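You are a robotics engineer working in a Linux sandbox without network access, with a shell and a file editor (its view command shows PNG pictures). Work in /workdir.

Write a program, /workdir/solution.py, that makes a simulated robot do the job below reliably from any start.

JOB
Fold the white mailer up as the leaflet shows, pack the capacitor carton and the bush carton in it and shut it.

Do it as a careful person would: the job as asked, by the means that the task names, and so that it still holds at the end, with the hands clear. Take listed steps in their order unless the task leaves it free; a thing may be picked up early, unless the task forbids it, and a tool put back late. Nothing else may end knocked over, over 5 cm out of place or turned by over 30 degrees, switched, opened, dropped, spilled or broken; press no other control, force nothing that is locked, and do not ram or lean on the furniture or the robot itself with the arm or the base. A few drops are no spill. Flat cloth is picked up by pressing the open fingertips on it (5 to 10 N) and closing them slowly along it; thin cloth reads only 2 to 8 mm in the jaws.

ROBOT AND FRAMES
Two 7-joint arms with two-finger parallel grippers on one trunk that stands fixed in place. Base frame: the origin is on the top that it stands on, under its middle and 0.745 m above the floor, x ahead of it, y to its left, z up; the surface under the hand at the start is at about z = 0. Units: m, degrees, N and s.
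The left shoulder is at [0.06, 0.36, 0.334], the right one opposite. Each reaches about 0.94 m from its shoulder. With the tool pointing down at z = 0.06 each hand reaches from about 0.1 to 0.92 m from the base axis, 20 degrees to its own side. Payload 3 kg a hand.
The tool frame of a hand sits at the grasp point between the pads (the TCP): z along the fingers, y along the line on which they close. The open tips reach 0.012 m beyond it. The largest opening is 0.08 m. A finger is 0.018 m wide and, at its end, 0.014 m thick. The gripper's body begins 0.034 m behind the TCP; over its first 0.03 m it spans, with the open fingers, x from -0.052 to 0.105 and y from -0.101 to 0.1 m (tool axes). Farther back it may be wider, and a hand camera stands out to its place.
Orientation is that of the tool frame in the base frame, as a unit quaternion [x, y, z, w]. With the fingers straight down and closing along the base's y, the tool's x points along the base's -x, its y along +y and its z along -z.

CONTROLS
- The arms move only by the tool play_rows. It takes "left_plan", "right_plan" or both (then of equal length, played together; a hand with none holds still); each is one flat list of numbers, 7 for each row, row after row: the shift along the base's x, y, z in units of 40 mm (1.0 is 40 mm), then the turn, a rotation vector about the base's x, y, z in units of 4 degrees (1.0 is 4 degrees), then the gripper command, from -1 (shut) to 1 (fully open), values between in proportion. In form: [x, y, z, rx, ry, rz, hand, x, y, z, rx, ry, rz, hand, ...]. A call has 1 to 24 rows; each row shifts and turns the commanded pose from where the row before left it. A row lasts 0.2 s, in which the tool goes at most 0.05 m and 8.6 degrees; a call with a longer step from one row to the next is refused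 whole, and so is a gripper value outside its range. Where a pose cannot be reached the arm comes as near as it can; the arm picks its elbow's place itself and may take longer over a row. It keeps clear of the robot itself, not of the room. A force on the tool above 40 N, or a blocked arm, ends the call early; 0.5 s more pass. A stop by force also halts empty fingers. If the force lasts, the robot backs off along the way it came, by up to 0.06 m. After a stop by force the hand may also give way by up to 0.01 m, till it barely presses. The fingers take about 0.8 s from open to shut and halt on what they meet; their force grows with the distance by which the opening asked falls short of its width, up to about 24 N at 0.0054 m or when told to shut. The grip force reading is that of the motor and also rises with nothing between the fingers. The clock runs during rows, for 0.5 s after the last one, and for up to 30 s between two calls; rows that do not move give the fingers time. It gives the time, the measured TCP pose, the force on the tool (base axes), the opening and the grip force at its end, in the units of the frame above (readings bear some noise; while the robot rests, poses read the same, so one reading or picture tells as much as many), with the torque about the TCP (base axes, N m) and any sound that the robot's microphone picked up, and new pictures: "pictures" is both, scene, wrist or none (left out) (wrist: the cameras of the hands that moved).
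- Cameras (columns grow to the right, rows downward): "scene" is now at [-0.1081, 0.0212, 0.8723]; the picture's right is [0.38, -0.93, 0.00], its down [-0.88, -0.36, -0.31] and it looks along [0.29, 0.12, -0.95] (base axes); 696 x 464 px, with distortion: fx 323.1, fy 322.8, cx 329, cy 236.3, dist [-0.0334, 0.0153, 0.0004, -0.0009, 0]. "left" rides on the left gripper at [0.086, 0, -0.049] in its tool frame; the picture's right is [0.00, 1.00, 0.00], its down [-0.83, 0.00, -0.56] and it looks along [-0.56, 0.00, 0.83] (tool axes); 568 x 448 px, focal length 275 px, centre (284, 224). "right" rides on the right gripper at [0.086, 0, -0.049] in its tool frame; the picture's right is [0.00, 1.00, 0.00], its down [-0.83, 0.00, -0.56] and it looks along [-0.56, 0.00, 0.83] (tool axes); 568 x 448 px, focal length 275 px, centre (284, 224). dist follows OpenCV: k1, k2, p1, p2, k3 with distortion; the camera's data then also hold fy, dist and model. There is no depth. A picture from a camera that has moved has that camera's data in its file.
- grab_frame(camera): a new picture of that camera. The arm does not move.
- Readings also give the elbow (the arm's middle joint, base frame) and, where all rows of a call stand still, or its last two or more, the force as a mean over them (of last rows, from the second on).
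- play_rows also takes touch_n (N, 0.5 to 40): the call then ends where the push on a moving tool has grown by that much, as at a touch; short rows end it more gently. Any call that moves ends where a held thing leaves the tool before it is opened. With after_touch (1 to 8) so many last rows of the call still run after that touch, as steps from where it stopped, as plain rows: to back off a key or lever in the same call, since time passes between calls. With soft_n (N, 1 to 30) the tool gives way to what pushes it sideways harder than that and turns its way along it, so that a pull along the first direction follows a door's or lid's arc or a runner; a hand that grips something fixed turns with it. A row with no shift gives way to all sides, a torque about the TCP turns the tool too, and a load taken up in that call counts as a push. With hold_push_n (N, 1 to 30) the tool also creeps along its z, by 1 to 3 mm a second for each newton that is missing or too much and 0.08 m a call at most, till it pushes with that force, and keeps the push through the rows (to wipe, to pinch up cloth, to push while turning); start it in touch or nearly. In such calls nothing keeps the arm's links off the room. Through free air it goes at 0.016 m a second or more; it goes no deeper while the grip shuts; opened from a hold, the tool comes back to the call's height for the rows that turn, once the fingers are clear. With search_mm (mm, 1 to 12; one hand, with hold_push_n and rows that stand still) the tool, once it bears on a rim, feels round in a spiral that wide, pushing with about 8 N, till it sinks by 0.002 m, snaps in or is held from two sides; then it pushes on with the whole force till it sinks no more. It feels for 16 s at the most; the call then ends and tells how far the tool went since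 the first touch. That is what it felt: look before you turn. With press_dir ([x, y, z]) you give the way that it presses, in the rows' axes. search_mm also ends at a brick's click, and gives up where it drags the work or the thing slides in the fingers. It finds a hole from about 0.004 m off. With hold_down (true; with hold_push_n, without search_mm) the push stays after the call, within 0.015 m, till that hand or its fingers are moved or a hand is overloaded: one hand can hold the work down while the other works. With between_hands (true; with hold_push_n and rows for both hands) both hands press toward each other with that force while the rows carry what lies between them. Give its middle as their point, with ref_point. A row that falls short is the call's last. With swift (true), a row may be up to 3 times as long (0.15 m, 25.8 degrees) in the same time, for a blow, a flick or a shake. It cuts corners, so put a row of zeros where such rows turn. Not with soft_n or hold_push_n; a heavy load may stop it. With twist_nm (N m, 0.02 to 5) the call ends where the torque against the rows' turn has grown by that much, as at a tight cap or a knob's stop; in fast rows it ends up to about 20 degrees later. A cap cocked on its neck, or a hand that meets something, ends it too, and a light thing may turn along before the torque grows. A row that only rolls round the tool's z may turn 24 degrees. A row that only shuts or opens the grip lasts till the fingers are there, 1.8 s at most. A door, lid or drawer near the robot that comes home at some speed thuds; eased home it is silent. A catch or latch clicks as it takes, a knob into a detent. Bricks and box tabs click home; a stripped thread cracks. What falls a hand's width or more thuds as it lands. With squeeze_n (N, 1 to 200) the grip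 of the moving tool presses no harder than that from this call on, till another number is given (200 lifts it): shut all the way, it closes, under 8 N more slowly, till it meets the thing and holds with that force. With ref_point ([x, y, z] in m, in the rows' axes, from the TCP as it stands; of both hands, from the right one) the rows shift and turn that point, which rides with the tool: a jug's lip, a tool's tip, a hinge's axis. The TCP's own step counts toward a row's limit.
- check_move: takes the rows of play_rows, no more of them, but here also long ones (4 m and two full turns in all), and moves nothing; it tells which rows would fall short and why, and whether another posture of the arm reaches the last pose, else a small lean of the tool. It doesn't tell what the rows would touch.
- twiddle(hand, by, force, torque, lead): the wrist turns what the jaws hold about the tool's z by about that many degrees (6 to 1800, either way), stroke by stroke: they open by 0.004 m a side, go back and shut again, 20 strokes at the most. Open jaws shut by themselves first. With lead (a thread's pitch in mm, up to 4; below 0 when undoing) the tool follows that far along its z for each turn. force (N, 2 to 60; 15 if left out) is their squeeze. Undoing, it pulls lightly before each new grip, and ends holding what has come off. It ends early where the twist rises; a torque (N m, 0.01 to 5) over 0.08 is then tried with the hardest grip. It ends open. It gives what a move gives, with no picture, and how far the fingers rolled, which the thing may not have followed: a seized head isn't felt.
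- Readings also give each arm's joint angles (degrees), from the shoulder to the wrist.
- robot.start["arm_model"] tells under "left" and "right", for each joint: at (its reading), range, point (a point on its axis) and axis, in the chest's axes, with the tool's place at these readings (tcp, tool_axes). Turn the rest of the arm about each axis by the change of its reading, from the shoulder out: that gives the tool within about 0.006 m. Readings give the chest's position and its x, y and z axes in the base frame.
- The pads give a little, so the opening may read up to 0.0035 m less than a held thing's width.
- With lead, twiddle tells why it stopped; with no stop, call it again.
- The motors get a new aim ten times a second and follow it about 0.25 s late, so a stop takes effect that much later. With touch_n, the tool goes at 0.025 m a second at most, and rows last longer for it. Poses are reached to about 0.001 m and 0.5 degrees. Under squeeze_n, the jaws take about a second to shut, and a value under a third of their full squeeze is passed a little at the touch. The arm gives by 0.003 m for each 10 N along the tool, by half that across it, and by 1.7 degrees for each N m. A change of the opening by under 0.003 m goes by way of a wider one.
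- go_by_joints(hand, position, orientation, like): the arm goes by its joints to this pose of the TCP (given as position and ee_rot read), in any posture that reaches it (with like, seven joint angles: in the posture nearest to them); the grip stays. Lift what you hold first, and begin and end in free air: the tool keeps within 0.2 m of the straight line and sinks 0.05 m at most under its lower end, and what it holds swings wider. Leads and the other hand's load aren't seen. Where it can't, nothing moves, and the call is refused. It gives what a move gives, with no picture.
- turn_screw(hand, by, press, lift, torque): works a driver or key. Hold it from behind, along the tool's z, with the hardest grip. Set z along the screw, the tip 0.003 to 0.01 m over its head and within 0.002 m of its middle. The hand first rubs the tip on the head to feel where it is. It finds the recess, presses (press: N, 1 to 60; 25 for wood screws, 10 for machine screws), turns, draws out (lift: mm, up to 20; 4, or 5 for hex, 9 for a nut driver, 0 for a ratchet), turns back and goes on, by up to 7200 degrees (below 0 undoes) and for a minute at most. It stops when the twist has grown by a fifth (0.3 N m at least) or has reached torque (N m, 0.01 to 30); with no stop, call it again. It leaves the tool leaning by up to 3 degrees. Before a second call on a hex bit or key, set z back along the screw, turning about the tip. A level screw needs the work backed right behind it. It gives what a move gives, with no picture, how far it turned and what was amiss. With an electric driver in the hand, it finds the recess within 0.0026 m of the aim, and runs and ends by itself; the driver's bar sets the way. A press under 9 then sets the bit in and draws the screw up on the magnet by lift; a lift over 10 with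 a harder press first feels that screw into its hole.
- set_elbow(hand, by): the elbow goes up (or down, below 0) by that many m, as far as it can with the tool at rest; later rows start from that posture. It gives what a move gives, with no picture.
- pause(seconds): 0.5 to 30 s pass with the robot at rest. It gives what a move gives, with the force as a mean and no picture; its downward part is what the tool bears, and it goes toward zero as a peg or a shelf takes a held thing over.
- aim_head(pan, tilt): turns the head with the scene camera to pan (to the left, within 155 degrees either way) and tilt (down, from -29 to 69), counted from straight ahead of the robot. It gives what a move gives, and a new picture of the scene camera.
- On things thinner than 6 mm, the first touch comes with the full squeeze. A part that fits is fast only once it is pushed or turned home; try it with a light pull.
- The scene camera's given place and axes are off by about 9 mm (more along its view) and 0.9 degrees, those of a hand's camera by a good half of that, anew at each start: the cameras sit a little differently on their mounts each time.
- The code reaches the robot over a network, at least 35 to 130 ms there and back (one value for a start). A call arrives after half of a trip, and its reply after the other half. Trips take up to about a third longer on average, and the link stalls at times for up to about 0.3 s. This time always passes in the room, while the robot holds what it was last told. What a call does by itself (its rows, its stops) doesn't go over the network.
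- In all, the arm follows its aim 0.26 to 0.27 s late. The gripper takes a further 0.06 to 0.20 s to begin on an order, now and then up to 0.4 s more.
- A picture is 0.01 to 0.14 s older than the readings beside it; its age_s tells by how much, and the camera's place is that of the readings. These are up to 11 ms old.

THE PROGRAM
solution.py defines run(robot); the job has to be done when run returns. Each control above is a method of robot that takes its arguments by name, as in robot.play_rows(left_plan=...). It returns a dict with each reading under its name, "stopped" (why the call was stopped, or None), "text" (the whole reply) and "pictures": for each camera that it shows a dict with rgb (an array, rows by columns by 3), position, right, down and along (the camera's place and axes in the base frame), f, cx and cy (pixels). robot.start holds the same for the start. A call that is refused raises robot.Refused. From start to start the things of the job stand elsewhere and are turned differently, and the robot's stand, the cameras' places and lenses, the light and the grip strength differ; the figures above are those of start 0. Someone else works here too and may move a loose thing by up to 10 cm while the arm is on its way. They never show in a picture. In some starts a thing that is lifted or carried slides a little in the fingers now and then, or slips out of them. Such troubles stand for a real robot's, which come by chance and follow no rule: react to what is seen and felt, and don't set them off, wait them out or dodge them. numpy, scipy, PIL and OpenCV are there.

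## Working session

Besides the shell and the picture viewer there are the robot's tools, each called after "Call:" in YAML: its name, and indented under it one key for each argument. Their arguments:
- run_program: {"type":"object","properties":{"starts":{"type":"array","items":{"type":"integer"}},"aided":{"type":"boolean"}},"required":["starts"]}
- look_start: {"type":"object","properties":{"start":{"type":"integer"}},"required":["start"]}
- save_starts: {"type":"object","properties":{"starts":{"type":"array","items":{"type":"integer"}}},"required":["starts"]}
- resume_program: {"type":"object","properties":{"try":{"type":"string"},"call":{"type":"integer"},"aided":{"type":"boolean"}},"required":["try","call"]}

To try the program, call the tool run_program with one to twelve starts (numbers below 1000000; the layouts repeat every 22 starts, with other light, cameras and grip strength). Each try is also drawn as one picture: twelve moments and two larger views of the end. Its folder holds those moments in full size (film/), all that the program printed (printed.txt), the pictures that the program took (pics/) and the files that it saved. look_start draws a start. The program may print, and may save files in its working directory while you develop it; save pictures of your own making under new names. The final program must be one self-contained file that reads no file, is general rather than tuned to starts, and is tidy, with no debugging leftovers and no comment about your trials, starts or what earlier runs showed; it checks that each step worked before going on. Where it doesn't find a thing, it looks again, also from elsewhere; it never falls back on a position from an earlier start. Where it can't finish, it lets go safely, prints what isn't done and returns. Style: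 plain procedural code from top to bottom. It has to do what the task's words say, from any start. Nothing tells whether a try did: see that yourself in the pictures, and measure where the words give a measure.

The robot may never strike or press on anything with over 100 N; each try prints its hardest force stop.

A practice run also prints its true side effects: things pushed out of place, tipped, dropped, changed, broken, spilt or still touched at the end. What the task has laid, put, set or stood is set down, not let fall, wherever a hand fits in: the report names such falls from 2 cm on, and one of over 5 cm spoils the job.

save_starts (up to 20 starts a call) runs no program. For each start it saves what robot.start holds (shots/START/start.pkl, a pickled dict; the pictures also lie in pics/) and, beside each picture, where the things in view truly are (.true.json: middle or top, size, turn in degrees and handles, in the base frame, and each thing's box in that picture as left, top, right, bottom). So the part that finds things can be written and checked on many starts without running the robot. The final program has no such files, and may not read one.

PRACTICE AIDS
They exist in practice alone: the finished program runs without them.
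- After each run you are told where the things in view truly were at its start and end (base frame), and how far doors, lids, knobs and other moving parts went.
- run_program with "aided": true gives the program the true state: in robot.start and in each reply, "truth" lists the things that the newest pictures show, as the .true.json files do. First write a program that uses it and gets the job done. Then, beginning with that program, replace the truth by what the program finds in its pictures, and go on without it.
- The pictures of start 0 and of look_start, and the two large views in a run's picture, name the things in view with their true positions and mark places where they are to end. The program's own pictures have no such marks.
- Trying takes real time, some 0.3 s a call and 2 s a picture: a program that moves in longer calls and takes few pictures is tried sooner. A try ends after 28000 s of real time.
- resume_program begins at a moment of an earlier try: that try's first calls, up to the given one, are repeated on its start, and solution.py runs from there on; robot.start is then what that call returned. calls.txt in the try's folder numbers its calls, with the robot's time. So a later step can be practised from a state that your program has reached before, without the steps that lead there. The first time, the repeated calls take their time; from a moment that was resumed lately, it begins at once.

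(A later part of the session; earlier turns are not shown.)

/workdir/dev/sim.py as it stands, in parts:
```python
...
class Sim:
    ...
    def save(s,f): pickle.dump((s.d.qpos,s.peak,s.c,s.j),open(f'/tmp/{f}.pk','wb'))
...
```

View /workdir/runs/138_start82/film.png

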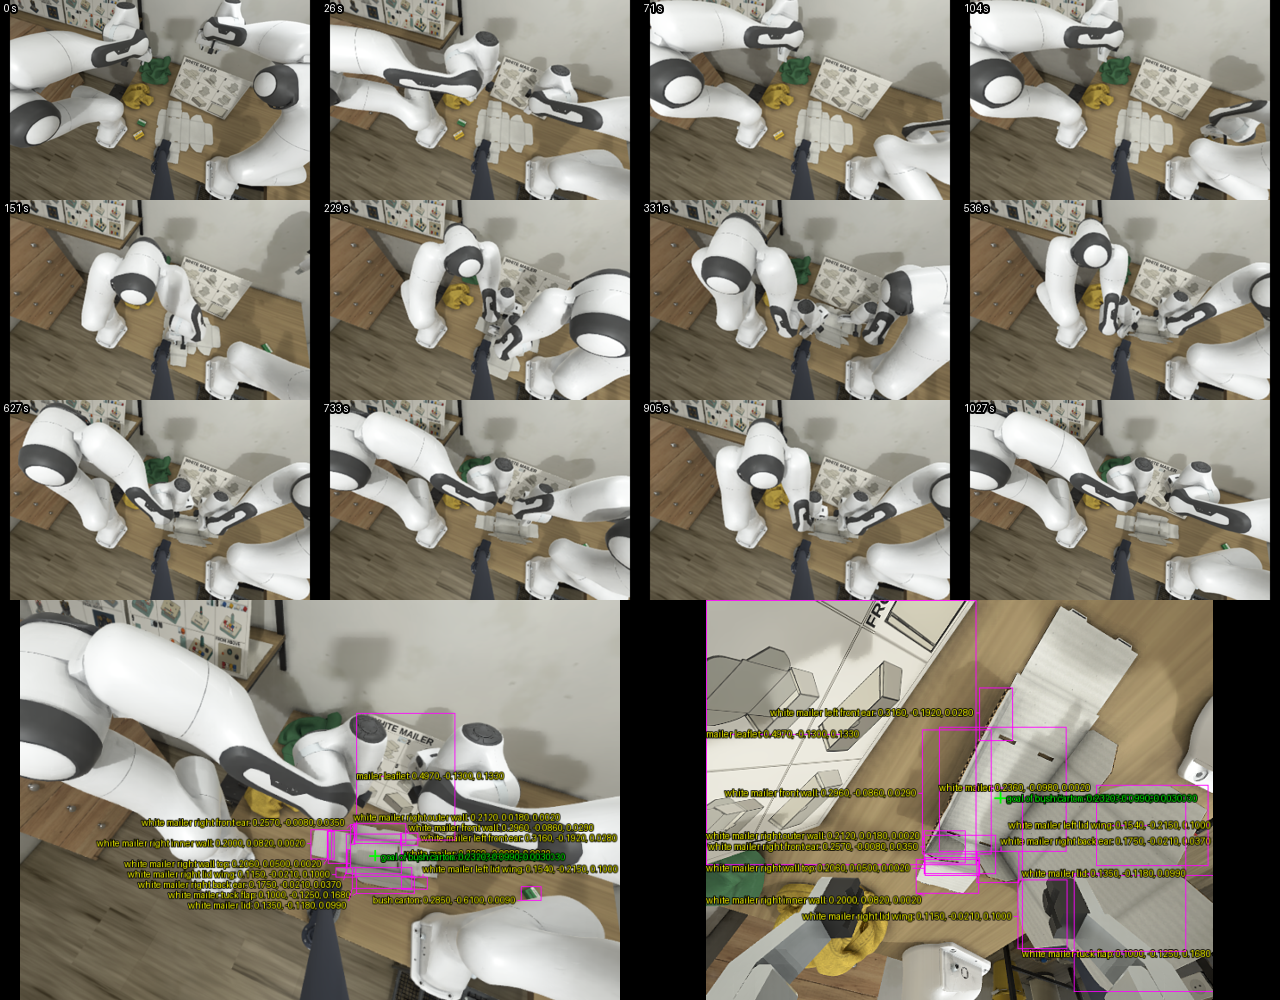

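```bash
cd /workdir && cp solution.py dev/solution_138_final.py && rm -rf /tmp/src_138 && cp -r src /tmp/src_138 && sed -n 480,1130p solution.py
```

```text
def take_view(camera):
    """Take a picture and tell pale card from wood in it."""
    reply = now.robot.grab_frame(camera=camera)
    picture = reply['pictures'][camera]
    pose = np.eye(4)
    pose[:3] = np.transpose([picture[key] for key in ('right', 'down', 'along', 'position')])
    pose[:3, 3] *= 1000
    rgb = cv2.GaussianBlur(picture['rgb'].astype(np.float32), (0, 0), .7)
    rgb = np.clip(rgb * now.gains[camera], 4 * rgb - 765, 255) + 1      # glare stays white
    red, blue = rgb[..., 0], rgb[..., 2]
    ratios = (blue / red)[red > 60]
    wood, white = [np.median(np.r_[ratios[abs(ratios - usual) < .16], usual])
                   for usual in (.55, .96)]
    pale = (blue / red - wood) / (white - wood)
    tone = np.maximum(pale * red / np.median(np.r_[red[abs(pale) < .2], 150]), -.05)
    blocks, tools = list(POST), [np.eye(4)] * len(POST)
    for hand in SIDE:
        parts = hand_blocks(hand, hand == camera)
        turn = Rotation.from_quat(now.reading[hand + '_ee_rot']).as_rotvec(degrees=True)
        blocks += parts
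        tools += [*rigid([turn] * len(parts), np.multiply(now.reading[hand + '_position'], 1000))]
    return SimpleNamespace(
        camera=camera, pose=pose, rgb=rgb, pale=pale, tone=np.float32(tone), slopes={},
        blocks=np.array(blocks), tools=np.array(tools), dist=picture.get('dist'),
        focal=np.array([picture['f'], picture.get('fy', picture['f'])]),
        centre=np.array([picture['cx'], picture['cy']]) - .5)


def to_camera(view, places, mounts=None):
    """What takes the frames of things at these places (x, y, turn) to the camera's frame."""
    mounts = now.mounts[view.camera][None] if mounts is None else mounts
    return (np.linalg.inv(view.pose @ rigid(mounts[:, 3:], mounts[:, :3]))
            @ rigid(places * [0, 0, 1], places * [1, 1, 0]))


def project(view, matrices, points):
    """The pixels of points (with a fourth coordinate of 1), for each of these matrices."""
    local = points.reshape(len(points), -1, 4) @ matrices[:, :3].transpose(0, 2, 1)
    flat = local[..., :2] / np.maximum(local[..., 2:], .01)
    if view.dist is not None:
        square = np.minimum((flat ** 2).sum(-1, keepdims=True), 2)
        flat *= 1 + square * (view.dist[0] + square * view.dist[1])
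    return (flat * view.focal + view.centre).reshape(len(local), *points.shape[1:-1], 2)


def sample(image, pixels):
    """An image's values at the nearest pixels, and 0 outside it."""
    columns, rows = np.moveaxis(np.rint(pixels).astype(int), -1, 0)
    padded = np.pad(image, [(1, 1), (1, 1), (0, 0)][:image.ndim])
    return padded[np.clip(rows + 1, 0, len(image) + 1), np.clip(columns + 1, 0, image.shape[1] + 1)]


def in_picture(view, pixels):
    return np.all((pixels > 4) & (pixels < np.subtract(view.tone.shape[::-1], 5)), axis=-1)


def first_hit(points, frames, blocks):
    """How far along the camera's ray to each point (1: at the point) the first block comes."""
    turns = np.float32(frames[..., :3, :3]).swapaxes(-1, -2)
    rays = turns @ np.float32(points[:, None, :, :3]).swapaxes(-1, -2) + 1e-9
    eye = -turns @ frames[..., :3, 3:]
    low, high = [np.float32(corner[..., None] - eye) / rays for corner in blocks.swapaxes(0, 1)]
    enter, leave = np.minimum(low, high).max(2), np.maximum(low, high).min(2)
    return np.where((enter < leave) & (leave > 0), enter, np.inf).min(1)


def slopes(view, blur):
    """How the picture's tone steps at each pixel, compared with the tone there."""
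    if blur not in view.slopes:
        tone = cv2.GaussianBlur(view.tone, (0, 0), blur)
        steps = np.dstack(np.gradient(tone)[::-1]) * np.float32(2 * np.hypot(blur, 1.2))
        view.slopes[blur] = steps / (tone[..., None] + .2)
    return view.slopes[blur]


# ---------------------------------------------------------------- seeing the mailer

def visible_edges(view, box, folds, chosen=slice(None)):
    """The outline on the faces turned to the camera, flat and folded, and which of it stands out.

    An edge stands out where no card lies behind it, or where its dark cut face shows.
    """
    frames, matrix = panel_frames(folds), to_camera(view, box[None])[0]
    panel, hinge = OUTLINE.panel[chosen], OUTLINE.hinge[chosen]
    inside = (np.linalg.inv(matrix @ frames)[..., 2, 3] > 1.5)[:, panel]
    flat = OUTLINE.points[chosen] + np.where(inside, 1.5, -1.5)[..., None, None] * [0, 0, 1, 0]
    folded = flat @ frames[:, panel].swapaxes(-1, -2)
    points, outward = folded[:, :, 0] @ matrix.T, (folded[:, :, 0] - folded[:, :, 2]) @ matrix.T
    bare = np.isinf(first_hit(points + .7 * outward, matrix @ frames, SLABS))
    cut_shows = (points * outward).sum(-1) < -np.linalg.norm(points, axis=-1)
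    robot = to_camera(view, np.zeros((1, 3))) @ view.tools
    return flat, folded, (np.where(hinge, bare & ~inside & (folds[:, hinge] > 50), bare | cut_shows)
                          & (first_hit(points, matrix @ frames, SLABS) > 1)
                          & (first_hit(points, robot[None], view.blocks) > 1))


def edge_normals(pixels):
    """The outward normals of the outline's pieces in the picture, and their lengths."""
    normals = (pixels[..., 1, ::-1] - pixels[..., 0, ::-1]) * [1, -1]
    lengths = np.linalg.norm(normals, axis=-1, keepdims=True) + 1e-9
    depths = ((pixels[..., 0, :] - pixels[..., 2, :]) * normals).sum(-1, keepdims=True) / lengths
    return normals / lengths * np.sign(depths), np.minimum(lengths[..., 0], 8), abs(depths[..., 0])


def agreement(view, pixels, blur):
    """How well each piece of the outline lies on an edge of card (-1 to 1), and its length."""
    normals, lengths, depths = edge_normals(pixels)
    offsets = np.array([-1.5, 0, 1.5] if blur < 1 else [0])[:, None, None, None]
    steps = -(sample(slopes(view, blur), pixels[..., 0, :] + offsets * normals) * normals).sum(-1)
    wood = np.clip(1 - 3 * sample(view.pale, pixels[..., 2, :] - blur * normals), 0, 1)
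    return (np.clip(steps.max(0), -.2, 1) - .8 * wood * np.clip(depths + blur - 1.2, 0, 1),
            lengths * in_picture(view, pixels[..., 0, :]))


def grid(*axes):
    return np.stack(np.meshgrid(*axes), -1).reshape(-1, len(axes))


def fold_angles():
    return np.array([now.fold[name] for name in NAMES], float)


def best_places(view, places, folds, spacing, blur):
    """Narrow a grid of places down to a few at which the outline agrees best with the picture."""
    unobstructed = SimpleNamespace(**{**vars(view), 'blocks': 0 * view.blocks})
    _, folded, shown = visible_edges(unobstructed, now.box, folds[None])
    points = folded[shown][None, ::1 + shown.sum() // 110]
    steps = grid(*[[-1, 0, 1]] * 3) * spacing * [1, 1, .5]
    keep = 1 + len(places) // 200
    for steps, blur in ((np.zeros((1, 3)), blur), (steps / 3, blur / 2), (steps / 7, blur / 3)):
        places, scores = (places[:, None] + steps).reshape(-1, 3), []
        for part in np.array_split(places, len(places) // 1500 + 1):
            values, lengths = agreement(view, project(view, to_camera(view, part), points), blur)
            scores += [*(values * (lengths > 0)).sum(1)]
        ranked, places = places[np.argsort(scores)[::-1]], places[:0]
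        while len(ranked) and len(places) < keep:
            places = np.r_[places, ranked[:1]]
            ranked = ranked[np.abs(ranked - ranked[0]).max(1) > 1.1 * spacing]
    return list(places[:5])


def best_folds(view, box, folds, doubts):
    """Try the folds one by one; the less one is doubted, the more it takes to change it."""
    known, folds = fold_angles(), folds.copy()
    for number in np.flatnonzero(doubts > 3):
        chosen = np.isin(OUTLINE.panel, carried_by(NAMES[number]))
        step, span = 1.5 if chosen.sum() > 100 else 3, 3 * doubts[number]
        angles = known[number] + step * np.arange(-span // step, span // step + 1)
        angles = angles[(angles > -step) & (angles < 125)]
        tries = np.tile(folds, (len(angles), 1))
        tries[:, number] = angles
        _, folded, shown = visible_edges(view, box, tries, chosen)
        values, lengths = agreement(view, project(view, to_camera(view, box[None]), folded), .5)
        scores = ((values - .35) * lengths * shown).sum(1)
        folds = tries[np.argmax(scores - 5 * abs(angles - known[number]) / doubts[number])]
    return folds


def edge_offsets(view, pixels, reach):
    """How far outward from each piece of the outline the picture has an edge, and how clearly."""
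    normals, lengths, _ = edge_normals(pixels)
    offsets = np.arange(-reach - .5, reach + .6, .25)
    lines = np.float32(pixels[:, :1] + offsets[:, None] * normals[:, None])
    tones = cv2.remap(view.tone, lines, None, cv2.INTER_CUBIC)
    drops, offsets = tones[:, :-4] - tones[:, 4:], offsets[2:-2]
    best = np.argmax(drops * np.exp(-(offsets / reach) ** 2 / 8), axis=1)
    pick = np.arange(len(best)), best
    clarity = np.clip(3.5 * drops[pick] / (tones[:, 2:-2][pick] + .2) - .4, 0, 1)
    return offsets[best], normals, (clarity * (abs(offsets[best]) < reach) * lengths / 30
                                    * in_picture(view, pixels[:, 0]))


def refine(views, state, known, doubts, reaches):
    """Fit place, folds and camera mount (one vector) to the edges, minding what is known."""
    for reach in reaches:
        tries = state + np.vstack([np.zeros(len(state)), .01 * np.eye(len(state))])
        frames = panel_frames(tries[:, 3:-6]).swapaxes(-1, -2)
        rows, misses = [np.diag(1 / doubts)], [(known - state) / doubts]
        for view in views:
            flat, _, shown = visible_edges(view, state[:3], state[None, 3:-6])
            if not shown.any():
                continue
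            pixels = project(view, to_camera(view, tries[:, :3], tries[:, -6:]),
                             flat[shown] @ frames[:, OUTLINE.panel[shown[0]]])
            offsets, normals, weights = edge_offsets(view, pixels[0], reach)
            weights = np.sqrt(weights / (1 + (3 * offsets / reach) ** 2))
            shifts = ((pixels[1:, :, 0] - pixels[0, :, 0]) * normals).sum(-1).T
            rows.append(shifts * 100 * weights[:, None])
            misses.append(offsets * weights)
        state = state + np.linalg.lstsq(np.vstack(rows), np.hstack(misses), rcond=None)[0]
    return state


def match(view, state):
    """How well the picture bears out the outline: as evidence in pixels, and as a share."""
    _, folded, shown = visible_edges(view, state[:3], state[None, 3:-6])
    pixels = project(view, to_camera(view, state[None, :3], state[None, -6:]), folded)
    values, lengths = [part[shown] for part in agreement(view, pixels, .5)]
    return (values - .35) @ lengths, values @ lengths / (lengths.sum() + 60)


def fit_mailer(view, place, doubts, spread):
    """The mailer's place and folds, sought from this place; `spread` is how far off it may be."""
    folds, mount = fold_angles(), now.mounts[view.camera]
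    known = np.r_[now.box, folds, mount]
    spreads = np.r_[spread, spread, spread / 2, np.minimum(doubts, 10),
                    MOUNT_DOUBTS * (1e-3 if view.camera in now.calibrated else 1)]
    state = np.r_[place, best_folds(view, place, folds, doubts), mount]
    state = refine([view], state, known, spreads, (6, 4, 3))
    state[3:-6] = best_folds(view, state[:3], state[3:-6], doubts)
    state = refine([view], state, known, spreads, (3, 2, 2))
    evidence, share = match(view, state)
    return SimpleNamespace(state=state, evidence=evidence, share=share)


def fold_doubts(worked_on):
    """How far each fold may be from what is known of it."""
    def doubt(name, parent):
        if name in now.latched or name == 'floor' or 'top' in name:
            return 1
        if name in worked_on or now.retrying:
            return 28
        return 5 if max(now.fold[name], now.fold[parent]) > 4 else .5

    return np.array([doubt(name, panel.parent) for name, panel in PANELS.items()])


def best_fit(view, outcome):
    """The best fit of the mailer to a picture, if the last step left it with about these folds."""
    now.fold.update(outcome)
    doubts, folds = fold_doubts(outcome), fold_angles()
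    near, far = np.arange(-18, 19, 6), np.arange(-132, 133, 12)
    best = fit_mailer(view, now.box, doubts, 2 if now.holder else 6)
    places = best_places(view, now.box + grid(near, near, near / 2), folds, 6, 3)
    if best.share < .6:
        places += best_places(view, now.box + grid(far, far, far[4:-4] / 2), folds, 12, 6)
    for place in places:
        other = fit_mailer(view, place, doubts, 30)
        if other.evidence > best.evidence + 25:
            best = other
    return best


def locate(camera, outcomes):
    """Bring the mailer's place and folds up to date from a new picture, if that shows it."""
    view = take_view(camera)
    fits = [best_fit(view, outcome) for outcome in outcomes or [{}]]
    best = max(fits, key=lambda fit: fit.evidence + 25 * (fit is fits[0]))
    if best.share > .42:
        now.box, now.fold = best.state[:3], dict(zip(NAMES, best.state[3:-6]))
    return best.share > .42


def look(hand, pose, *outcomes, still=False):
    """Look at the mailer with a hand. Each outcome holds folds that the last step may have left."""
    if np.abs(pose - now.aim[hand]).max() > 1:
        glide(hand, pose)
    before = now.box
    check(any(locate(camera, outcomes) for camera in (hand, HAND[-SIDE[hand]], 'scene')),
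          'the mailer is not to be seen')
    check(not still or np.linalg.norm((now.box - before)[:2]) < 15, 'the mailer has been moved')


def watch(hand, *outcomes, still=False):
    look(hand, WATCH[hand], *outcomes, still=still)


def spot_blank(camera):
    """Find the flat blank anywhere on the table, if this camera shows it."""
    view = take_view(camera)
    places = grid(np.arange(-60, 660, 20), np.arange(-660, 660, 20), np.arange(-90, 270, 10))
    middles = project(view, to_camera(view, places), np.array([[[0, 0, 3, 1]]]))[:, 0]
    now.box = places.mean(0)
    places = np.r_[places[:1], places[sample(view.pale, middles) > .4]]
    best = max((fit_mailer(view, place, np.full(len(NAMES), .1), 3000)
                for place in best_places(view, places, fold_angles(), 20, 6)),
               key=lambda fit: fit.evidence)
    now.box = best.state[:3]
    return best.share > .42


def find_mailer():
    for lookout in (PARK['left'], LOOKOUT):
        glide('left', lookout)
        if spot_blank('scene') or spot_blank('left'):
            return glide('left', PARK['left'])
        now.robot.aim_head(pan=-20, tilt=69)
    raise Trouble('the blank is not to be seen')


def over_blank(hand, x, y, z, heading):
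    """A pose this far from the blank's middle, as near as the other arm leaves room for it."""
    pose = np.r_[now.box[:2] + [x, y], z, SIDE[hand] * heading, 0, 0, 80]
    if hand == 'left':
        return kept_out('right', pose, 235)
    return kept_out('right', changed(pose, y=min(pose[1], -5)), 325)


def calibrate(hand):
    """Find out how a hand's camera sits on its mount, from three pictures of the flat blank."""
< truncated 12 characters >== 'right':
        glide('left', PARK['left'])
        glide('right', ASIDE)
    views = []
    for x, y, heading in ((100, 0, 90), (100, 0, 0), (80, 120, 20)):
        glide(hand, over_blank(hand, x, y, 170, heading))
        views.append(take_view(hand))
    look(hand, now.aim[hand])
    fit_mount(views, 20)
    if hand == 'right':
        glide('right', ASIDE)


def calibrate_at_work():
    """Measure the right and the scene camera by the blank where it lies to be folded."""
    calibrate('right')
    fit_mount([take_view('scene')], .5)


def fit_mount(views, spread):
    camera = views[0].camera
    known = np.r_[now.box, np.zeros(len(NAMES) + 6)]
    doubts = np.r_[spread, spread, spread / 4, [.1] * len(NAMES), MOUNT_DOUBTS]
    state = refine(views, known, known, doubts, (14, 10, 6, 4, 3, 2, 2, 2))
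    check(all(match(view, state)[1] > .45 for view in views), 'the pictures do not agree')
    now.box, now.mounts[camera] = state[:3], state[-6:]
    now.calibrated.add(camera)


# ---------------------------------------------------------------- seeing the cartons

def carton_probes(size, margin):
    """Points on and round a carton: place, the way that they face, and the part that they test."""
    half, up = np.array(size) / 2, np.array([0, 0, 1])
    probes = [((x, y, 2), up, int(-.9 < y < -.15 and size[2] == min(size))) for x, y in grid(
        np.linspace(-.93, .93, 8), [-.96, -.8, -.5, -.25, -.03, .15, .75, .92])]
    for normal in np.array([(1, 0, 0), (0, 1, 0), (-1, 0, 0), (0, -1, 0)]):
        for i, share in enumerate(np.linspace(-.9, .9, 9)):
            foot = normal + share * np.cross(up, normal)
            beside = foot + normal / half * (margin + 2.5 * (i % 3))
            probes += [(foot + (.3 + .6 * (i % 3)) * up, normal - .2 * up, 2),
                       (beside, normal, 3), (beside + 2 * up, -normal, 3)]
    points, normals, parts = map(np.array, zip(*probes))
    return np.c_[points * half, np.ones(len(points))], normals, parts


def carton_evidence(view, name):
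    """How much each pixel speaks for the carton's top, label, sides and surroundings."""
    red, green, blue = np.moveaxis(view.rgb + 6, -1, 0)
    if name == 'bush carton':
        colour = np.clip((green / np.maximum(red, blue) - 1.07) * 10, 0, 1)
    else:
        limit = np.interp(red, [215, 255], [.54, .85])       # bright light washes yellow out
        colour = np.clip((limit - blue / green) * 12, 0, 1) * (green > .68 * red) * (green < red)
    glare = np.clip((green - 225) / 20, 0, 1)
    label = np.clip(1.5 * view.pale, 0, 1) * (1 - colour)
    return np.dstack([np.maximum(colour, .7 * glare), .6 * label, .4 * colour,
                      -2 * np.maximum(colour, .15 * glare)]) / 2


def fit_carton(view, evidence, size):
    """The score and the place of the best match for a carton that lies with this size."""
    points, normals, parts = carton_probes(size, 1.7 * view.pose[2, 3] / view.focal[0])
    rows, columns = np.nonzero(evidence[..., 2] > .1)
    eye = np.linalg.inv(to_camera(view, np.zeros((1, 3)))[0])
    flat = (np.c_[columns, rows] - view.centre) / view.focal
    rays = np.c_[flat, np.ones(len(flat))] @ eye[:3, :3].T
    rays = rays[rays[:, 2] < -.6 * np.linalg.norm(rays, axis=1)]
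    spots = eye[:2, 3] + rays[:, :2] * (size[2] - 5 - eye[2, 3]) / rays[:, 2:]
    spots = spots[(np.linalg.norm(spots - SHOULDER['right'], axis=1) < 720) & (spots[:, 0] < 490)]
    places = np.unique(np.c_[np.round(spots / 20) * 20, np.zeros(len(spots))], axis=0)
    score, near = 0, np.arange(-2, 3)
    for steps, keep in ((grid([-5, 5], [-5, 5], np.arange(0, 360, 30)), 20),
                        (grid(3 * near, 3 * near, 6 * near), 30),
                        (grid(near, near, 2 * near), 1)):
        if not len(places):
            return 0, None
        places = (places[:, None] + steps).reshape(-1, 3)
        matrices = to_camera(view, places)
        facing = np.linalg.inv(matrices)[:, :3, 3] @ normals.T > (points[:, :3] * normals).sum(1)
        pixels = project(view, matrices, points[None])
        scores = np.zeros(len(places))
        for part in range(4):
            values = sample(evidence[..., part], pixels[:, parts == part])
            shown = facing[:, parts == part]
            scores += (values * shown).sum(1) / (shown.sum(1) + .1)
        score, places = scores.max(), places[np.argsort(scores)[-keep:]]
    return score, places[0]


def spot_carton(name, *cameras):
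    """Bring a carton's place up to date from the new picture that shows it best, if any does."""
    views = [take_view(camera) for camera in cameras]
    length, width, height = CARTONS[name]
    sizes = [(length, width, height), (length, height, width), (width, height, length)]
    for size in sizes if now.retrying else sizes[:1]:
        score, place = max((fit_carton(view, carton_evidence(view, name), size) for view in views),
                           key=lambda fit: fit[0])
        if score > .56:
            now.cartons[name] = SimpleNamespace(place=place, size=size)
            return True
        views = views[:1]   # without its label, a carton is only told from close by
    return False


def search_carton(name):
    """Look for a carton with all cameras, and then with the right hand from other places."""
    for lookout in (None, (290, -560), (120, -700), (340, -300), (150, 200)):
        if lookout:
            approach(np.array(lookout))
            glide('right', raised(now.aim['right'], 120))
        if spot_carton(name, 'right', 'scene', 'left'):
            return
    raise Trouble(f'the {name} is not to be seen')


def find_carton(name):
    """Look at a carton from close by."""
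    for _ in range(TRIES):
        place = now.cartons[name].place
        approach(place)
        if not spot_carton(name, 'right'):
            search_carton(name)
        elif np.linalg.norm((now.cartons[name].place - place)[:2]) < 50:
            return
    raise Trouble(f'the {name} cannot be seen from close by')


# ---------------------------------------------------------------- holding and letting go

def check(condition, complaint):
    if not condition:
        raise Trouble(complaint)


def clamp(hand):
    """Shut the jaws and make sure that they hold one layer of card."""
    set_gap(hand, 0, squeeze_n=200)
    check(1.2 < opening(hand) < 5.5, f'the {hand} hand did not get hold of the card')


def rise(hand):
    """Lift a hand clear of the mailer and take it to where it watches from."""
    pose = now.aim[hand]
    go(hand, changed(leaned_out(hand, pose), z=max(pose[2], 75)), step=15)
    glide(hand, kept_out(hand, changed((2 * now.aim[hand] + WATCH[hand]) / 3, z=210)), WATCH[hand])


def front_grip(side, high, gap=0, above=0):
    """The pose in which the other hand holds the front wall while this side is worked on."""
    angle, y, height, lean = (84, -42, 45, 0) if high else (86, -66, 24, -5)
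    height = above or height
    cramped = 291 + min(height, 80) / 2 - reach(HAND[-side], at(55, y, 0, side=side))
    return at(52.5 + height * cosd(angle), y, 1.5 + height * sind(angle), -90, 90 - angle,
              lean + np.clip(cramped / 4.5, 0, 20), gap, side)


def hold(side, station, high=False):
    """Have the front wall in the hand opposite this side, and the mailer at the station."""
    hand, grip = HAND[-side], partial(front_grip, side, high)
    if now.holder != (side, high):
        let_go()
        watch(hand)
        glide(hand, grip(50, 130) + np.r_[spin(now.box[2]) @ [25, 0, 0], 0, 0, 0, 0],
              grip(50, 68), swing=-10 if high else -30)
        go(hand, grip(36 if high else 48), step=5, touch_n=12)
        clamp(hand)
        now.holder = side, high
    carry(station, hand)


def let_go():
    if now.holder:
        side, high = now.holder
        now.holder = None
        set_gap(HAND[-side], 36)
        go(HAND[-side], front_grip(side, high, 36, 72))
        glide(HAND[-side], at(70, -45, 150, -80, gap=36, side=side), WATCH[HAND[-side]])


def retreat():
    """Let go of everything and lift both hands clear, the working hand first."""
    hands = sorted(SIDE, key=lambda hand: -now.aim[hand][2])
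    now.holder = None
    for hand in hands * 2:
        try:
            if hand == 'right' and now.carrying:
                now.carrying = False
                wait(1)
                if opening(hand) > 10:
                    go(hand, changed(now.aim[hand], z=9), step=5, touch_n=4)
            if now.aim[hand][2] < 215:
                set_gap(hand, min(80, opening(hand) + 20))
                rise(hand)
        except (Trouble, now.robot.Refused) as trouble:
            print(f'While drawing back the {hand} hand: {trouble}')


# ---------------------------------------------------------------- getting ready

WORK_PLACE = np.array([185., -112, 0])


def park():
    """Take both hands to where they hide nothing and look down on the table beside the robot."""
    glide('right', changed(now.aim['right'], z=330), PARK['right'])
    if now.aim['left'][1] < 50:
        glide('left', changed(now.aim['left'], y=-110, z=350), LOOKOUT)
    if now.aim['left'][1] > 280:    # the hand turns only once it is well over the table
        go('left', changed(now.aim['left'], y=270))
    glide('left', PARK['left'])


def slot_grip(lean, side, facing, z, aside=0):
    """The pose with the edges of both fingertips in the two slots of one side."""
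    pose = at(0, 81 * side + .4 + aside, z, 90 * facing, 0, -lean * facing, 41, by=(-9, 0, 0))
    return changed(pose, heading=wrap(pose[3] - 115) + 115)


def way_to_work_place():
    """Places that take the flat blank to where it is folded, without sweeping farther ahead."""
    def ahead(angle):
        return max((panel.corners @ spin(angle)[0, :2]).max() for panel in PANELS.values())

    x, y, turn = now.box
    limit = max(385, x + ahead(turn))
    way = [np.array([min(np.clip(x, 192, 212), limit - ahead(angle)), WORK_PLACE[1], angle])
           for angle in np.linspace(turn, 0, int(abs(turn) / 15) + 2)]
    across = np.linspace(now.box, way[0], int(abs(y - WORK_PLACE[1]) / 50) + 2)
    return [*across[1:-1], *way, WORK_PLACE]


def best_slot_grip(way):
    """The grip that takes the blank the farthest along its way, and how many places that is."""
    start, best = now.box, (0, None)
    for lean, facing, side in product((35, 27), (1, -1), (1, -1)):
        grip = partial(slot_grip, lean, side, facing)
        if best[0] >= len(way) - 1 or posture('left', grip(0))[5] < -26:    # the wrist's stop
            continue
        poses = [grip(70), grip(-6)]
        held = in_box(poses[-1])
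        for place in way:
            now.box = place
            poses.append(at(*held))
        now.box = start
        for count in range(len(way), best[0], -1):
            part = poses[:count + 2]
            wrists = [pose[0] - 220 * tool_axes(pose)[0, 2] for pose in part]
            if max(wrists) < 425 and reachable('left', *part):
                best = count, grip
                break
    return best


def nudge_blank():
    """Turn the blank by pushing at an edge, to bring its slots within reach."""
    turn = now.box[2]
    if now.box[1] > -170:   # at the tuck flap's side
        edge = changed(at(-228, -94 * np.sign(turn), 0, lean_x=4),
                       heading=wrap(turn - 130, 180) + 130)
        change = [0, 0, -40 * np.sign(turn)]
    else:                   # behind the left inner wall, away from the right shoulder
        edge, change = at(-70, 170, 0, 90), spin(turn) @ [32, -8, -16]
    check(reachable('left', edge), 'the blank is out of reach')
    glide('left', raised(edge, 60))
    go('left', raised(edge, 7))
    go('left', raised(edge, 1.6), step=1.5)
    carry(now.box + change, 'left', holding=False)


def slide_blank(grip, way):
    """Slide the flat blank along, held by the web between two slots, as far as that goes."""
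    with suppress(Trouble):
        start = now.box
        go('left', grip(70))
        look('left', grip(70), still=True)
        now.box = start     # a view from straight above is more exact than this one
        for aside in (0, 1.5, -1.5, 3, -3):
            go('left', grip(7, aside), step=20)
            go('left', grip(-.5, aside), step=1.5, rest=1)
            set_gap('left', 0, squeeze_n=200)
            if 27 < opening('left') < 36:
                go('left', raised(now.aim['left'], 2.3))
                for place in way:
                    carry(place, 'left')
                break
            go('left', raised(now.aim['left'], 7), step=3)
            set_gap('left', 41)
    set_gap('left', 41)


def place_blank():
    """Bring the flat blank to where it is folded."""
    before, in_vain = np.zeros(3), 0
    for _ in range(10):
        look('left', over_blank('left', 80, 30, 130, 45))
        now.box[2] = wrap(now.box[2] - 70) + 70
        way = way_to_work_place()
        if np.all(np.abs(WORK_PLACE - now.box) < [33 if before.any() else 6, 8, 3]):
            return
        in_vain = in_vain + 1 if np.abs(now.box - before).max() < 3 else 0
        before = now.box.copy()
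        count, grip = best_slot_grip(way) if in_vain < 2 else (0, None)
        if grip:
            slide_blank(grip, way[:count])
        else:
            nudge_blank()
        go('left', raised(now.aim['left'], 8), step=3)
        go('left', changed(now.aim['left'], z=80))
    raise Trouble('the blank does not come to its place')


# ---------------------------------------------------------------- front and back wall

CORNER = (-9, -FINGER, 0)   # the rear outer corner of the shut fingertips


def press_down(pose):
    """Pin the blank to the table with the right hand's fingertips."""
    go('right', changed(pose, z=9))
    go('right', changed(pose, z=-5.5), step=1.2, rest=2)
    check(force('right')[2] > 8, 'the right hand does not bear on the blank')


def pin_floor():
    """Bring the right hand down on the back of the floor."""
    watch('left')
    glide('left', PARK['left'])
    glide('right', [330, -90, 170, -180, 0, 0, 80])
    go('right', [250, -100, 100, -180, 0, 0, 80], at(-38, 22, 50, -180, 4, gap=80))
    press_down(at(-38, 22, 0, -180, 4, gap=80))
    glide('left', WATCH['left'], [310, -10, 190, 70, 0, 0, 80])
    look_from_front(still=True)


def look_from_front(*outcomes, still=False):
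    """Look with the left hand, its wrist turned away from the right one."""
    glide('left', at(135, 50, 110, 0, 0, 8, 80), swing=-24)
    look('left', now.aim['left'], *outcomes, still=still)


def lift_by_edge(hand, on_edge):
    """Press a fingertip against the cut edge of a flat panel and swing it up by friction."""
    go(hand, raised(on_edge(0, 4), 70), raised(on_edge(0, 4), 6))
    go(hand, raised(on_edge(0, 4), .2), step=1.2, rest=1)
    go(hand, raised(on_edge(0, -6), .2), step=1.2, rest=1)
    go(hand, *[raised(on_edge(angle, -6), -.3) for angle in range(5, 71, 5)])
    go(hand, on_edge(70, 15), step=5)
```

```bash
cd /workdir && sed -n 1130,1400p solution.py; ls runs/138_start82/pics | grep png | tr '\n' ' '; ls runs/138_start82; ls dev | tr '\n' ' '
```

```text
def raise_front():
    """Lift the front wall by its edge, then bend it far over so that it stays up."""
    def on_edge(angle, off):
        radius = 58.5 + off
        return at(52.5 + radius * cosd(angle), 50, radius * sind(angle), 0, angle / 9, 13,
                  by=CORNER)

    def on_face(angle, off):
        return at(52.5 + 48 * cosd(angle) + off * sind(angle), 80,
                  1.5 + 48 * sind(angle) - off * cosd(angle),
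                  np.interp(angle, [45, 130], [55, 20]),
                  np.interp(angle, [45, 75, 130], [22, 32, 41]), 6, by=CORNER)

    if now.retrying:
        glide('right', ASIDE, ALOFT)
        watch('left', {'front': 0}, {'front': 30})
    if now.fold['front'] < 15:
        place_blank()
    pin_floor()
    if now.fold['front'] < 25:
        lift_by_edge('left', on_edge)
    outside = partial(at, 111, 80, heading=52, lean_x=13, lean_y=10, by=CORNER)
    glide('left', outside(60), swing=25)
    go('left', outside(24))
    go('left', on_face(45, 9.5), on_face(60, 7.5), on_face(75, 6.5), on_face(90, 5.5), step=7)
    go('left', on_face(105, 2.5), on_face(120, 2.5), on_face(130, 2.5), step=7)
    wait(25)
    go('left', on_face(105, 2.5), on_face(80, 6.5), outside(70), step=10)
    look_from_front({'front': 73})
    check(now.fold['front'] > 60, 'the front wall does not stay up')


def crease_back():
    """Pin the back wall and tip the floor up, so that the lid then stands off the table."""
    def on_wall(angle, radius, above=0):
        return at(-52.5 + radius * cosd(angle), 60, .7 + radius * sind(angle) + above, 0,
                  np.interp(angle, [10, 47], [0, 24]), 7, by=CORNER)

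    if now.aim['right'][2] > 0:
        pin_floor()
    go('right', raised(now.aim['right'], 14), step=4)
    press_down(at(-66, 20, 0, -180, 4, gap=80))
    look_from_front(still=True)
    go('left', on_wall(0, 138, 30), on_wall(0, 138, 4))
    go('left', on_wall(0, 110), step=4)
    go('left', on_wall(0, 102), step=1.2, rest=1)
    go('left', *[on_wall(angle, np.interp(angle, [20, 47], [102, 105]))
                 for angle in np.linspace(2.5, 47, 19)], rest=1)
    go('left', on_wall(35, 106), on_wall(22, 106), on_wall(18, 116), step=10)
    go('left', changed(now.aim['left'], z=80), at(95, 110, 130, 35))
    glide('left', WATCH['left'])
    # The right hand slides forward over the floor, which lays it flat, and pushes the mailer on.
    go('right', changed(now.aim['right'], z=5.5), step=3)
    go('right', at(30, 0, 5.5, -180, gap=80), step=10)
    go('right', at(42.5, 0, 5.5, -180, gap=80), step=3)
    carry([294, -106, 0], 'right', holding=False)
    go('right', at(20, 0, 5.5, -180, gap=80), at(10, -126, 14, -160, gap=80))
    settle('right', -60)
    watch('left', {'back': 6})
    check(now.fold['back'] > 2, 'the lid still lies flat')


def wing_grip(angle, gap=0):
    """The pose that holds the lid by its left wing, with the back wall at this angle."""
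    pose = at(-52.5, 114, 138.5, 90, 0, 20, gap, finger=-1, by=(0, 0, -22))
    hinge, turn = at(-52.5, 0, 1.5)[:3], rotation(spin(now.box[2]) @ [0, angle - 90, 0])
    return pose_of(hinge + turn @ (pose[:3] - hinge), turn @ tool_axes(pose), pose[3], gap)


def raise_back():
    """Swing the lid up by its wing, grip it, and bend the back wall far over with it."""
    def on_wing(angle, heading, lean_x, off, y=104, depth=16):
        radius = 151.5 - (y - 77) * .35 + off       # behind the wing's slanted edge
        return at(-52.5 - radius * cosd(angle), y, 1.5 + radius * sind(angle), heading, lean_x,
                  19, 80, finger=-1, by=(9, 0, -depth))

    if now.aim['right'][2] > 20:
        watch('left')
        if now.fold['back'] > 60:
            return
        glide('right', at(28, -124, 90, -160, gap=80), at(10, -126, 14, -160, gap=80), swing=-60)
    press_down(at(28, -124, 0, -160, -3.8, -1.4, 80))
    watch('left', {'back': 13}, still=True)
    glide('left', at(-104, 106, 150, 15, gap=80))
    glide('left', on_wing(13, 24, -2, 8, depth=-30), swing=-20)
    go('left', on_wing(13, 24, -2, 7), step=12)
    go('left', on_wing(13, 24, -2, .5), on_wing(20, 30, -3, .7), on_wing(28, 36, -4, 1.5),
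       on_wing(36, 46, -5, 2.2), on_wing(45, 60, -5, 2.5), step=10)
    go('left', on_wing(55, 72, -5, 3), on_wing(65, 78, -5, 3), on_wing(75, 84, -5, 2, 109, 18),
       on_wing(85, 88, -1, 1, 117, 20), on_wing(92, 90, 2, 0, 123, 22), step=12, rest=1)
    go('left', *[wing_grip(92, gap) for gap in range(70, -1, -10)])
    clamp('left')

    go('right', changed(now.aim['right'], z=12), step=5)
    go('right', at(26, -126, 28, -160, 5, 0, 80), at(24, -135, 70, -160, 16, 0, 80),
       at(70, -165, 100, -150, 16, 0, 80))
    glide('right', ASIDE)

    # Lifted, the floor hangs from the back wall; set down on its front edge, it folds the crease.
    carry([228, -200, -9], 'left', lift=4)
    for angle, lift in ((94, 4), (94, 70), (105, 55), (115, 35), (125, 15)):
        glide('left', raised(wing_grip(angle), lift), swing=angle - 70)
    go('left', wing_grip(135), step=12, holding=True)
    wait(25)
    go('left', wing_grip(120), wing_grip(105), raised(wing_grip(96), 4), step=15, holding=True)
    for place in np.linspace(now.box, SIDE_STATION[1], 4)[1:]:
        now.box = place
        glide('left', raised(wing_grip(96), 4), swing=25)
    go('left', wing_grip(94), step=3, holding=True)
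    set_gap('left', 80)
    go('left', at(-45, 142, 120, 90, gap=80), at(10, 135, 150, 75, gap=80))
    watch('left', {'back': 75})
    check(now.fold['back'] > 60, 'the back wall does not stay up')


# ---------------------------------------------------------------- ears and side walls

SIDE_STATION = {1: [236, -96, 12], -1: [198, 32, 16]}


def fold_ears(side):
    """Bend both ears of a side far in, so that they stay nearly square."""
    hand = HAND[side]
    pad = partial(at, side=side, finger=-1)
    back = partial(at, side=side, finger=1, by=(0, FINGER, 0))
    hold(side, SIDE_STATION[side])
    go(HAND[-side], changed(now.aim[HAND[-side]], z=front_grip(side, False)[2] - 1.5))
    watch(hand)

    glide(hand, back(74, 117, 80, -7, -4, 0, 16), back(74, 117, 30, -7, -4, 0, 16))
    go(hand, back(51, 119, 27, -5, -2, 0, 40),
       *[back(x, y, 27, lean_y=(105 - y) / 10, gap=80)
         for x, y in ((28, 105), (18, 81), (22, 61), (33, 56))],
       step=8, rest=1)
    go(hand, *[back(18, y, z, gap=80) for y, z in ((65, 27), (93, 27), (118, 50), (123, 80))])

    # The outer finger reaches under the wing and fetches the back ear forward ...
    glide(hand, pad(-50, 150, 75, 60, 10, 10, 80), pad(-82, 146, 27, 60, 12, 20, 80),
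          pad(-82, 120, 27, 60, 12, 20, 80), swing=28)
    go(hand, pad(-66, 121, 27, 60, 12, 20, 80), pad(-45, 121, 27, 45, 14, 14, 80),
       pad(-27, 108, 27, 25, 14, 12, 60), pad(-21, 88, 27, 5, 12, 12, 36), step=10, rest=1)
    go(hand, pad(-17, 100, 27, 5, 12, 10, 36), pad(-14, 116, 32, 5, 12, 8, 36),
       pad(-14, 125, 64, 5, 12, 4, 36), pad(-22, 152, 64, 8, 16, 0, 6), step=15)
    # ... and the back of the inner finger pushes it on toward the back wall.
    glide(hand, back(-26, 134, 28, 8, 16, 0, 6), swing=10)
    go(hand, back(-24, 116, 28, 8, 16, 0, 12), back(-14, 100, 28, 8, 16, 0, 40),
       back(-12, 84, 28, 8, 16, 0, 70), back(-14, 66, 28, 8, 20, 0, 80),
       back(-22, 55, 28, 8, 20, 0, 80), back(-32, 49, 28, 8, 22, 0, 80), step=8, rest=1)
    go(hand, back(-22, 60, 28, 8, 20, 0, 80), back(-16, 76, 28, 8, 16, 0, 70),
       back(-14, 100, 28, 8, 14, 0, 50), back(-5, 120, 70, 8, 8, 0, 30), step=15)
    glide(hand, at(15, 120, 150, 20, gap=30, side=side))
    ears = [('front ear', side), ('back ear', side)]
    watch(hand, dict.fromkeys(ears, 80))
    check(min(now.fold[ear] for ear in ears) > 65, 'an ear does not stay in')


def look_at_side(side, *outcomes):
    look(HAND[side], at(15, 120, 150, 20, gap=80, side=side), *outcomes)


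def raise_side(side):
    """Curl the inner wall up by its edge, grip it, and pull the outer wall up with it."""
    def on_edge(angle, off):
        radius = 65.5 + off
        return at(27, 147.5 + radius * cosd(angle), radius * sind(angle), 90, 11, angle / 12,
                  side=side, by=(-9, FINGER, 0))

    def behind(y, z, gap=80):
        return at(27, y, z, 0, 1, 2, gap, side, finger=-1)

    def gripped(angle, lean, gap=0):
        return at(27, 91 - angle / 30 + 59.5 * cosd(angle) + 48 * sind(lean),
                  1.5 + 59.5 * sind(angle) + 47 * cosd(lean), 0, 0, lean, gap, side)

    hand = HAND[side]
    hold(side, SIDE_STATION[side] + np.array([2, -16, -4]) * (side > 0))
    look_at_side(side)
    if now.fold['top', side] + now.fold['inner', side] < 22:
        glide(hand, on_edge(70, 60), raised(on_edge(0, 4), 70))
        lift_by_edge(hand, on_edge)
    glide(hand, behind(205, 85), behind(219, 55), swing=-30)
    go(hand, behind(219, 16), step=10)
    go(hand, behind(204, 20), behind(188, 30, 66), behind(172, 42, 50), behind(161, 50, 38),
       *[behind(155, 51, gap) for gap in (30, 20, 10, 0)], step=6)
    clamp(hand)
    go(hand, *[gripped(angle, max(6 - .6 * angle, -14)) for angle in range(6, 61, 6)],
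       gripped(70, -12), gripped(86, -8), rest=10, holding=True)
    go(hand, gripped(70, -6), gripped(60, 0), gripped(48, 4))
    set_gap(hand, 30)
    go(hand, changed(now.aim[hand], z=130))
    set_gap(HAND[-side], 16)        # the pull has tilted the mailer in the holding hand
    clamp(HAND[-side])
    look_at_side(side, {('outer', side): 43, ('inner', side): 30})
    check(now.fold['outer', side] > 25, 'the side wall does not stay up')


def astride(side, y, z, gap=36, lean=0, x=-2, heading=0):
    """The pose with the back of the inner finger here and the other finger farther out."""
    return at(x, y, z, heading, max(0, lean - 4) / 2, lean, gap, side, finger=1, by=(0, FINGER, 0))


def press(hand, start, end):
    """Bear on a wall's top with the palm, which drags it inward on the way between two poses."""
    go(hand, changed(now.aim[hand], z=start[2]), start, rest=4)
    z = 13
    for share in (.6, .8, 1):
        go(hand, changed(start + share * (end - start), z=z), step=1.5, rest=3)
        z += max(-3, .3 * (force(hand)[2] - 26))


def finished_side(side):
    return {('outer', side): 90, ('top', side): 87, ('inner', side): 93,
            ('front ear', side): 89, ('back ear', side): 89}


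def latch(side):
    """Fold the inner wall down over the ears and press it home till its tabs click."""
    hand, push = HAND[side], partial(astride, side)
    go(hand, push(44, 36, 35), step=6, touch_n=20)
    now.clicks = 0
    go(hand, push(46, 34, 31), push(51, 32, 26), push(56, 28, 21), push(61, 25, 16),
       push(65, 22, 12), push(69, 22, 8), rest=3)
    check(opening(hand) < 24, 'the inner wall does not fold down')
    # The wall's top is flattened while the tabs are still clear of the floor. They meet the
    # slots when the wall is pinched flat, but so lightly that it can still slide.
    for gap, y in ((9, 67), (10, 67.5), (8, 67.5), (9.5, 65.5), (11, 67.5), (6.5, 68.5)):
        with suppress(Trouble):
            press(hand, push(59, 22, 26), push(53, 22, 26))
        with suppress(Trouble):
            press(hand, push(y, 22, gap, lean=1), push(y, 22, gap, lean=-2))
        if now.clicks:
            return now.fold.update(finished_side(side))
    raise Trouble('the tabs did not click')


def roll_side(side):
    """Push the outer wall upright and roll the inner wall in."""
    hand, holder, push = HAND[side], HAND[-side], partial(astride, side)
    hold(side, SIDE_STATION[side])
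    look_at_side(side)
    # The limper the inner crease, the farther out the wall stays till the outer finger fetches it.
    limp = np.interp(now.fold['top', side] + now.fold['inner', side], [28, 58], [0, 1])
    stiff_way = np.array([(120, 92, 20, -3, 12, -10), (85, 102, 20, -2, 2, -7),
                          (62, 94, 20, -2, -2, -7), (50, 77, 48, 2, -2, 0), (45, 65, 58, 8, -2, 0)])
    limp_way = np.array([(125, 86, 20, -3, 12, -10), (104, 86, 20, 0, 3, 0),
                         (88, 82, 30, 4, -2, 0), (76, 74, 50, 10, -2, 0), (64, 67, 60, 16, -2, 0)])
    glide(hand, push(175, 130, 4, -6, 30, -21), push(175, 78, 4, -6, 30, -21))
    now.fold['inner', side] = 85
    go(hand, push(150, 80, 8, -5, 23, -17),
       *[push(*row) for row in stiff_way + limp * (limp_way - stiff_way)], step=8, roughly=True)
    go(hand, push(45, 62, 40, lean=6), push(44, 55, 35), step=5, touch_n=20)
    propped = now.fold['back'] < 80 and ('inner', -side) not in now.latched
    if propped:     # the foot of the robot's post stands the back wall upright, ear and all
        go(holder, changed(now.aim[holder], lean_y=0))
        carry([175, -25, 0], holder, hand)
        settle(hand)
        carry([108, -18, 0], holder, hand)
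    try:
        latch(side)
    finally:
        gap = np.clip(2.2 * opening(hand), 36, 80)
        go(hand, changed(now.aim[hand], z=max(20, now.aim[hand][2]), gap=gap), rest=3)
        go(hand, changed(now.aim[hand], z=60), push(53, 80, lean=-2, heading=-7), roughly=True)
        if propped:
            carry([175, -25, 0], holder, hand)
            carry([230, -45, 0], holder, hand)
    glide(hand, at(15, 105, 150, 20, gap=36, side=side))


000_left.png 000_right.png 000_scene.png 014_scene.png 016_right.png 017_scene.png 018_left.png 019_right.png 020_scene.png 021_left.png 028_right.png 034_right.png 036_right.png 037_right.png 047_right.png 050_right.png 077_right.png 085_right.png 119_right.png 128_left.png 133_left.png 135_left.png 136_left.png 139_left.png 143_left.png 168_left.png 176_right.png 181_right.png 184_right.png 185_right.png 188_scene.png 191_left.png 194_left.png 210_left.png 229_left.png 235_left.png 255_left.png 258_left.png 302_left.png 305_right.png 319_left.png 345_left.png 356_right.png 370_left.png 396_left.png 407_right.png 420_left.png 447_left.png 457_right.png 471_left.png 497_left.png 507_right.png 521_left.png 547_left.png 557_right.png 571_left.png 597_left.png 607_right.png 620_left.png 646_left.png 656_right.png 670_left.png 696_left.png calls.txt
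film
film.png
pics
printed.txt
solution.py
ev.py f.py k.py kin.py last_experiment.py layouts.py lib0.py lib1.py lrun.py m084.py mont.py p.py pk.py post.py s1.py s2.py s3.py sim.py solution_130_debug.py solution_131_final.py solution_138_final.py t.py t1.py t2.py t3.py t4.py vis.py vw.py 
```

```bash
cd /workdir && python3 - <<'E'
from PIL import Image
ims=[Image.open(f'runs/138_start82/pics/{n}_left.png') for n in ['319','345','396','447']]
w,h=ims[0].size
W=Image.new('RGB',(2*w,2*h))
for i,m in enumerate(ims): W.paste(m,((i%2)*w,(i//2)*h))
W.save('/tmp/m.png')
E
sed -n 300,350p runs/138_start82/calls.txt | cut -c1-140; cat runs/138_start82/pics/345_left.json; cat dev/vw.py | head -40; cat mk.py
```

```text
300 476.2 s go_by_joints
301 477.6 s play_rows
302 478.8 s go_by_joints
303 480.1 s go_by_joints
304 480.2 s grab_frame
305 482.7 s play_rows
306 484.1 s play_rows
307 485.1 s play_rows
308 487.4 s go_by_joints
309 488.9 s go_by_joints
310 490.2 s go_by_joints
311 491.5 s go_by_joints
312 492.7 s play_rows
313 493.8 s go_by_joints
314 493.9 s grab_frame
315 495.7 s play_rows
316 497.1 s go_by_joints
317 498.4 s go_by_joints
318 499.9 s go_by_joints
319 501.4 s go_by_joints
320 502.9 s go_by_joints
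321 504.7 s go_by_joints
322 506.7 s go_by_joints
323 509.1 s play_rows
324 511.1 s play_rows
325 512.1 s play_rows
326 512.9 s play_rows
327 513.0 s grab_frame
328 515.4 s play_rows
329 516.7 s go_by_joints
330 517.9 s go_by_joints
331 519.4 s go_by_joints
332 520.9 s go_by_joints
333 525.1 s play_rows
334 527.0 s play_rows
335 528.8 s go_by_joints
336 530.7 s go_by_joints
337 532.1 s go_by_joints
338 533.6 s go_by_joints
339 535.1 s go_by_joints
340 536.0 s go_by_joints
341 539.1 s play_rows
342 541.5 s play_rows
343 542.9 s go_by_joints
344 544.3 s go_by_joints
345 547.3 s play_rows
346 549.3 s play_rows
347 550.7 s go_by_joints
348 552.2 s go_by_joints
349 553.4 s play_rows
350 554.6 s go_by_joints
{"position": [0.2758, 0.1286, 0.2925], "right": [0.9668, -0.2555, 0.0054], "down": [-0.214, -0.798, 0.5634], "along": [-0.1396, -0.5458, -0.8261], "f": 274.8, "cx": 284.0, "cy": 224.0, "age_s": 0.055}import pickle,glob,sys,cv2,numpy as np
def load(f):
    v=pickle.load(open(f,'rb')); v['pic']['rgb']=cv2.imdecode(v['pic']['rgb'],1); v['file']=f; return v
def sheet(ims,path,cols=4,w=400):
    ims=[cv2.resize(i,(w,w*448//568),interpolation=cv2.INTER_AREA) for i in ims]; ims+=[ims[0]*0]*(-len(ims)%cols)
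    cv2.imwrite(path,np.vstack([np.hstack(ims[i:i+cols]) for i in range(0,len(ims),cols)])[...,::-1])
if __name__=='__main__':
    o=[]
    for f in sys.argv[1:]:
        v=load(f); i=v['pic']['rgb'].copy(); cv2.putText(i,f[-7:-4]+' '+v['camera'][0]+' '+v['step'],(5,22),0,.7,(255,0,255),2); o.append(i)
    sheet(o,'/tmp/sheet.png',5,390)
#!/usr/bin/env python3
"""mk.py truth|debug|final [stop=N] [limit=N] [from=RUN:STEP]"""
import sys,re,glob,pickle
mode=sys.argv[1]; o=dict(a.split('=') for a in sys.argv[2:]); R=lambda n:open(f'/workdir/src/{n}.py').read()
s=R('a_motion')+R('b_model')+R('d_truth' if mode=='truth' else 'b_vision')+R('c_steps')
if mode=='final': s=''.join(l for l in s.splitlines(True) if not l.rstrip().endswith('#D'))
else:
    s+=R('e_debug')+f"D.stop={o.get('stop',99)}; D.limit={o.get('limit',1)}; D.save={o.get('save',1)}\n"
    if 'from' in o:
        r,n=o['from'].split(':'); d=glob.glob(f'/workdir/runs/{r}*')[0]; b=open(f'{d}/s{int(n):02d}.pkl','rb').read(); t=pickle.loads(b)[1]
        s+=f"D.first={n}; D.state={b!r}\n"
        print(d,[l.strip() for l in open(d+'/calls.txt') if re.match(r'\d+ [\d.]+ s',l) and abs(float(l.split()[1])-t)<.7])
    if 'extra' in o: s+=open(o['extra']).read()
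open(o.get('out','/workdir/solution.py'),'w').write(s)
```

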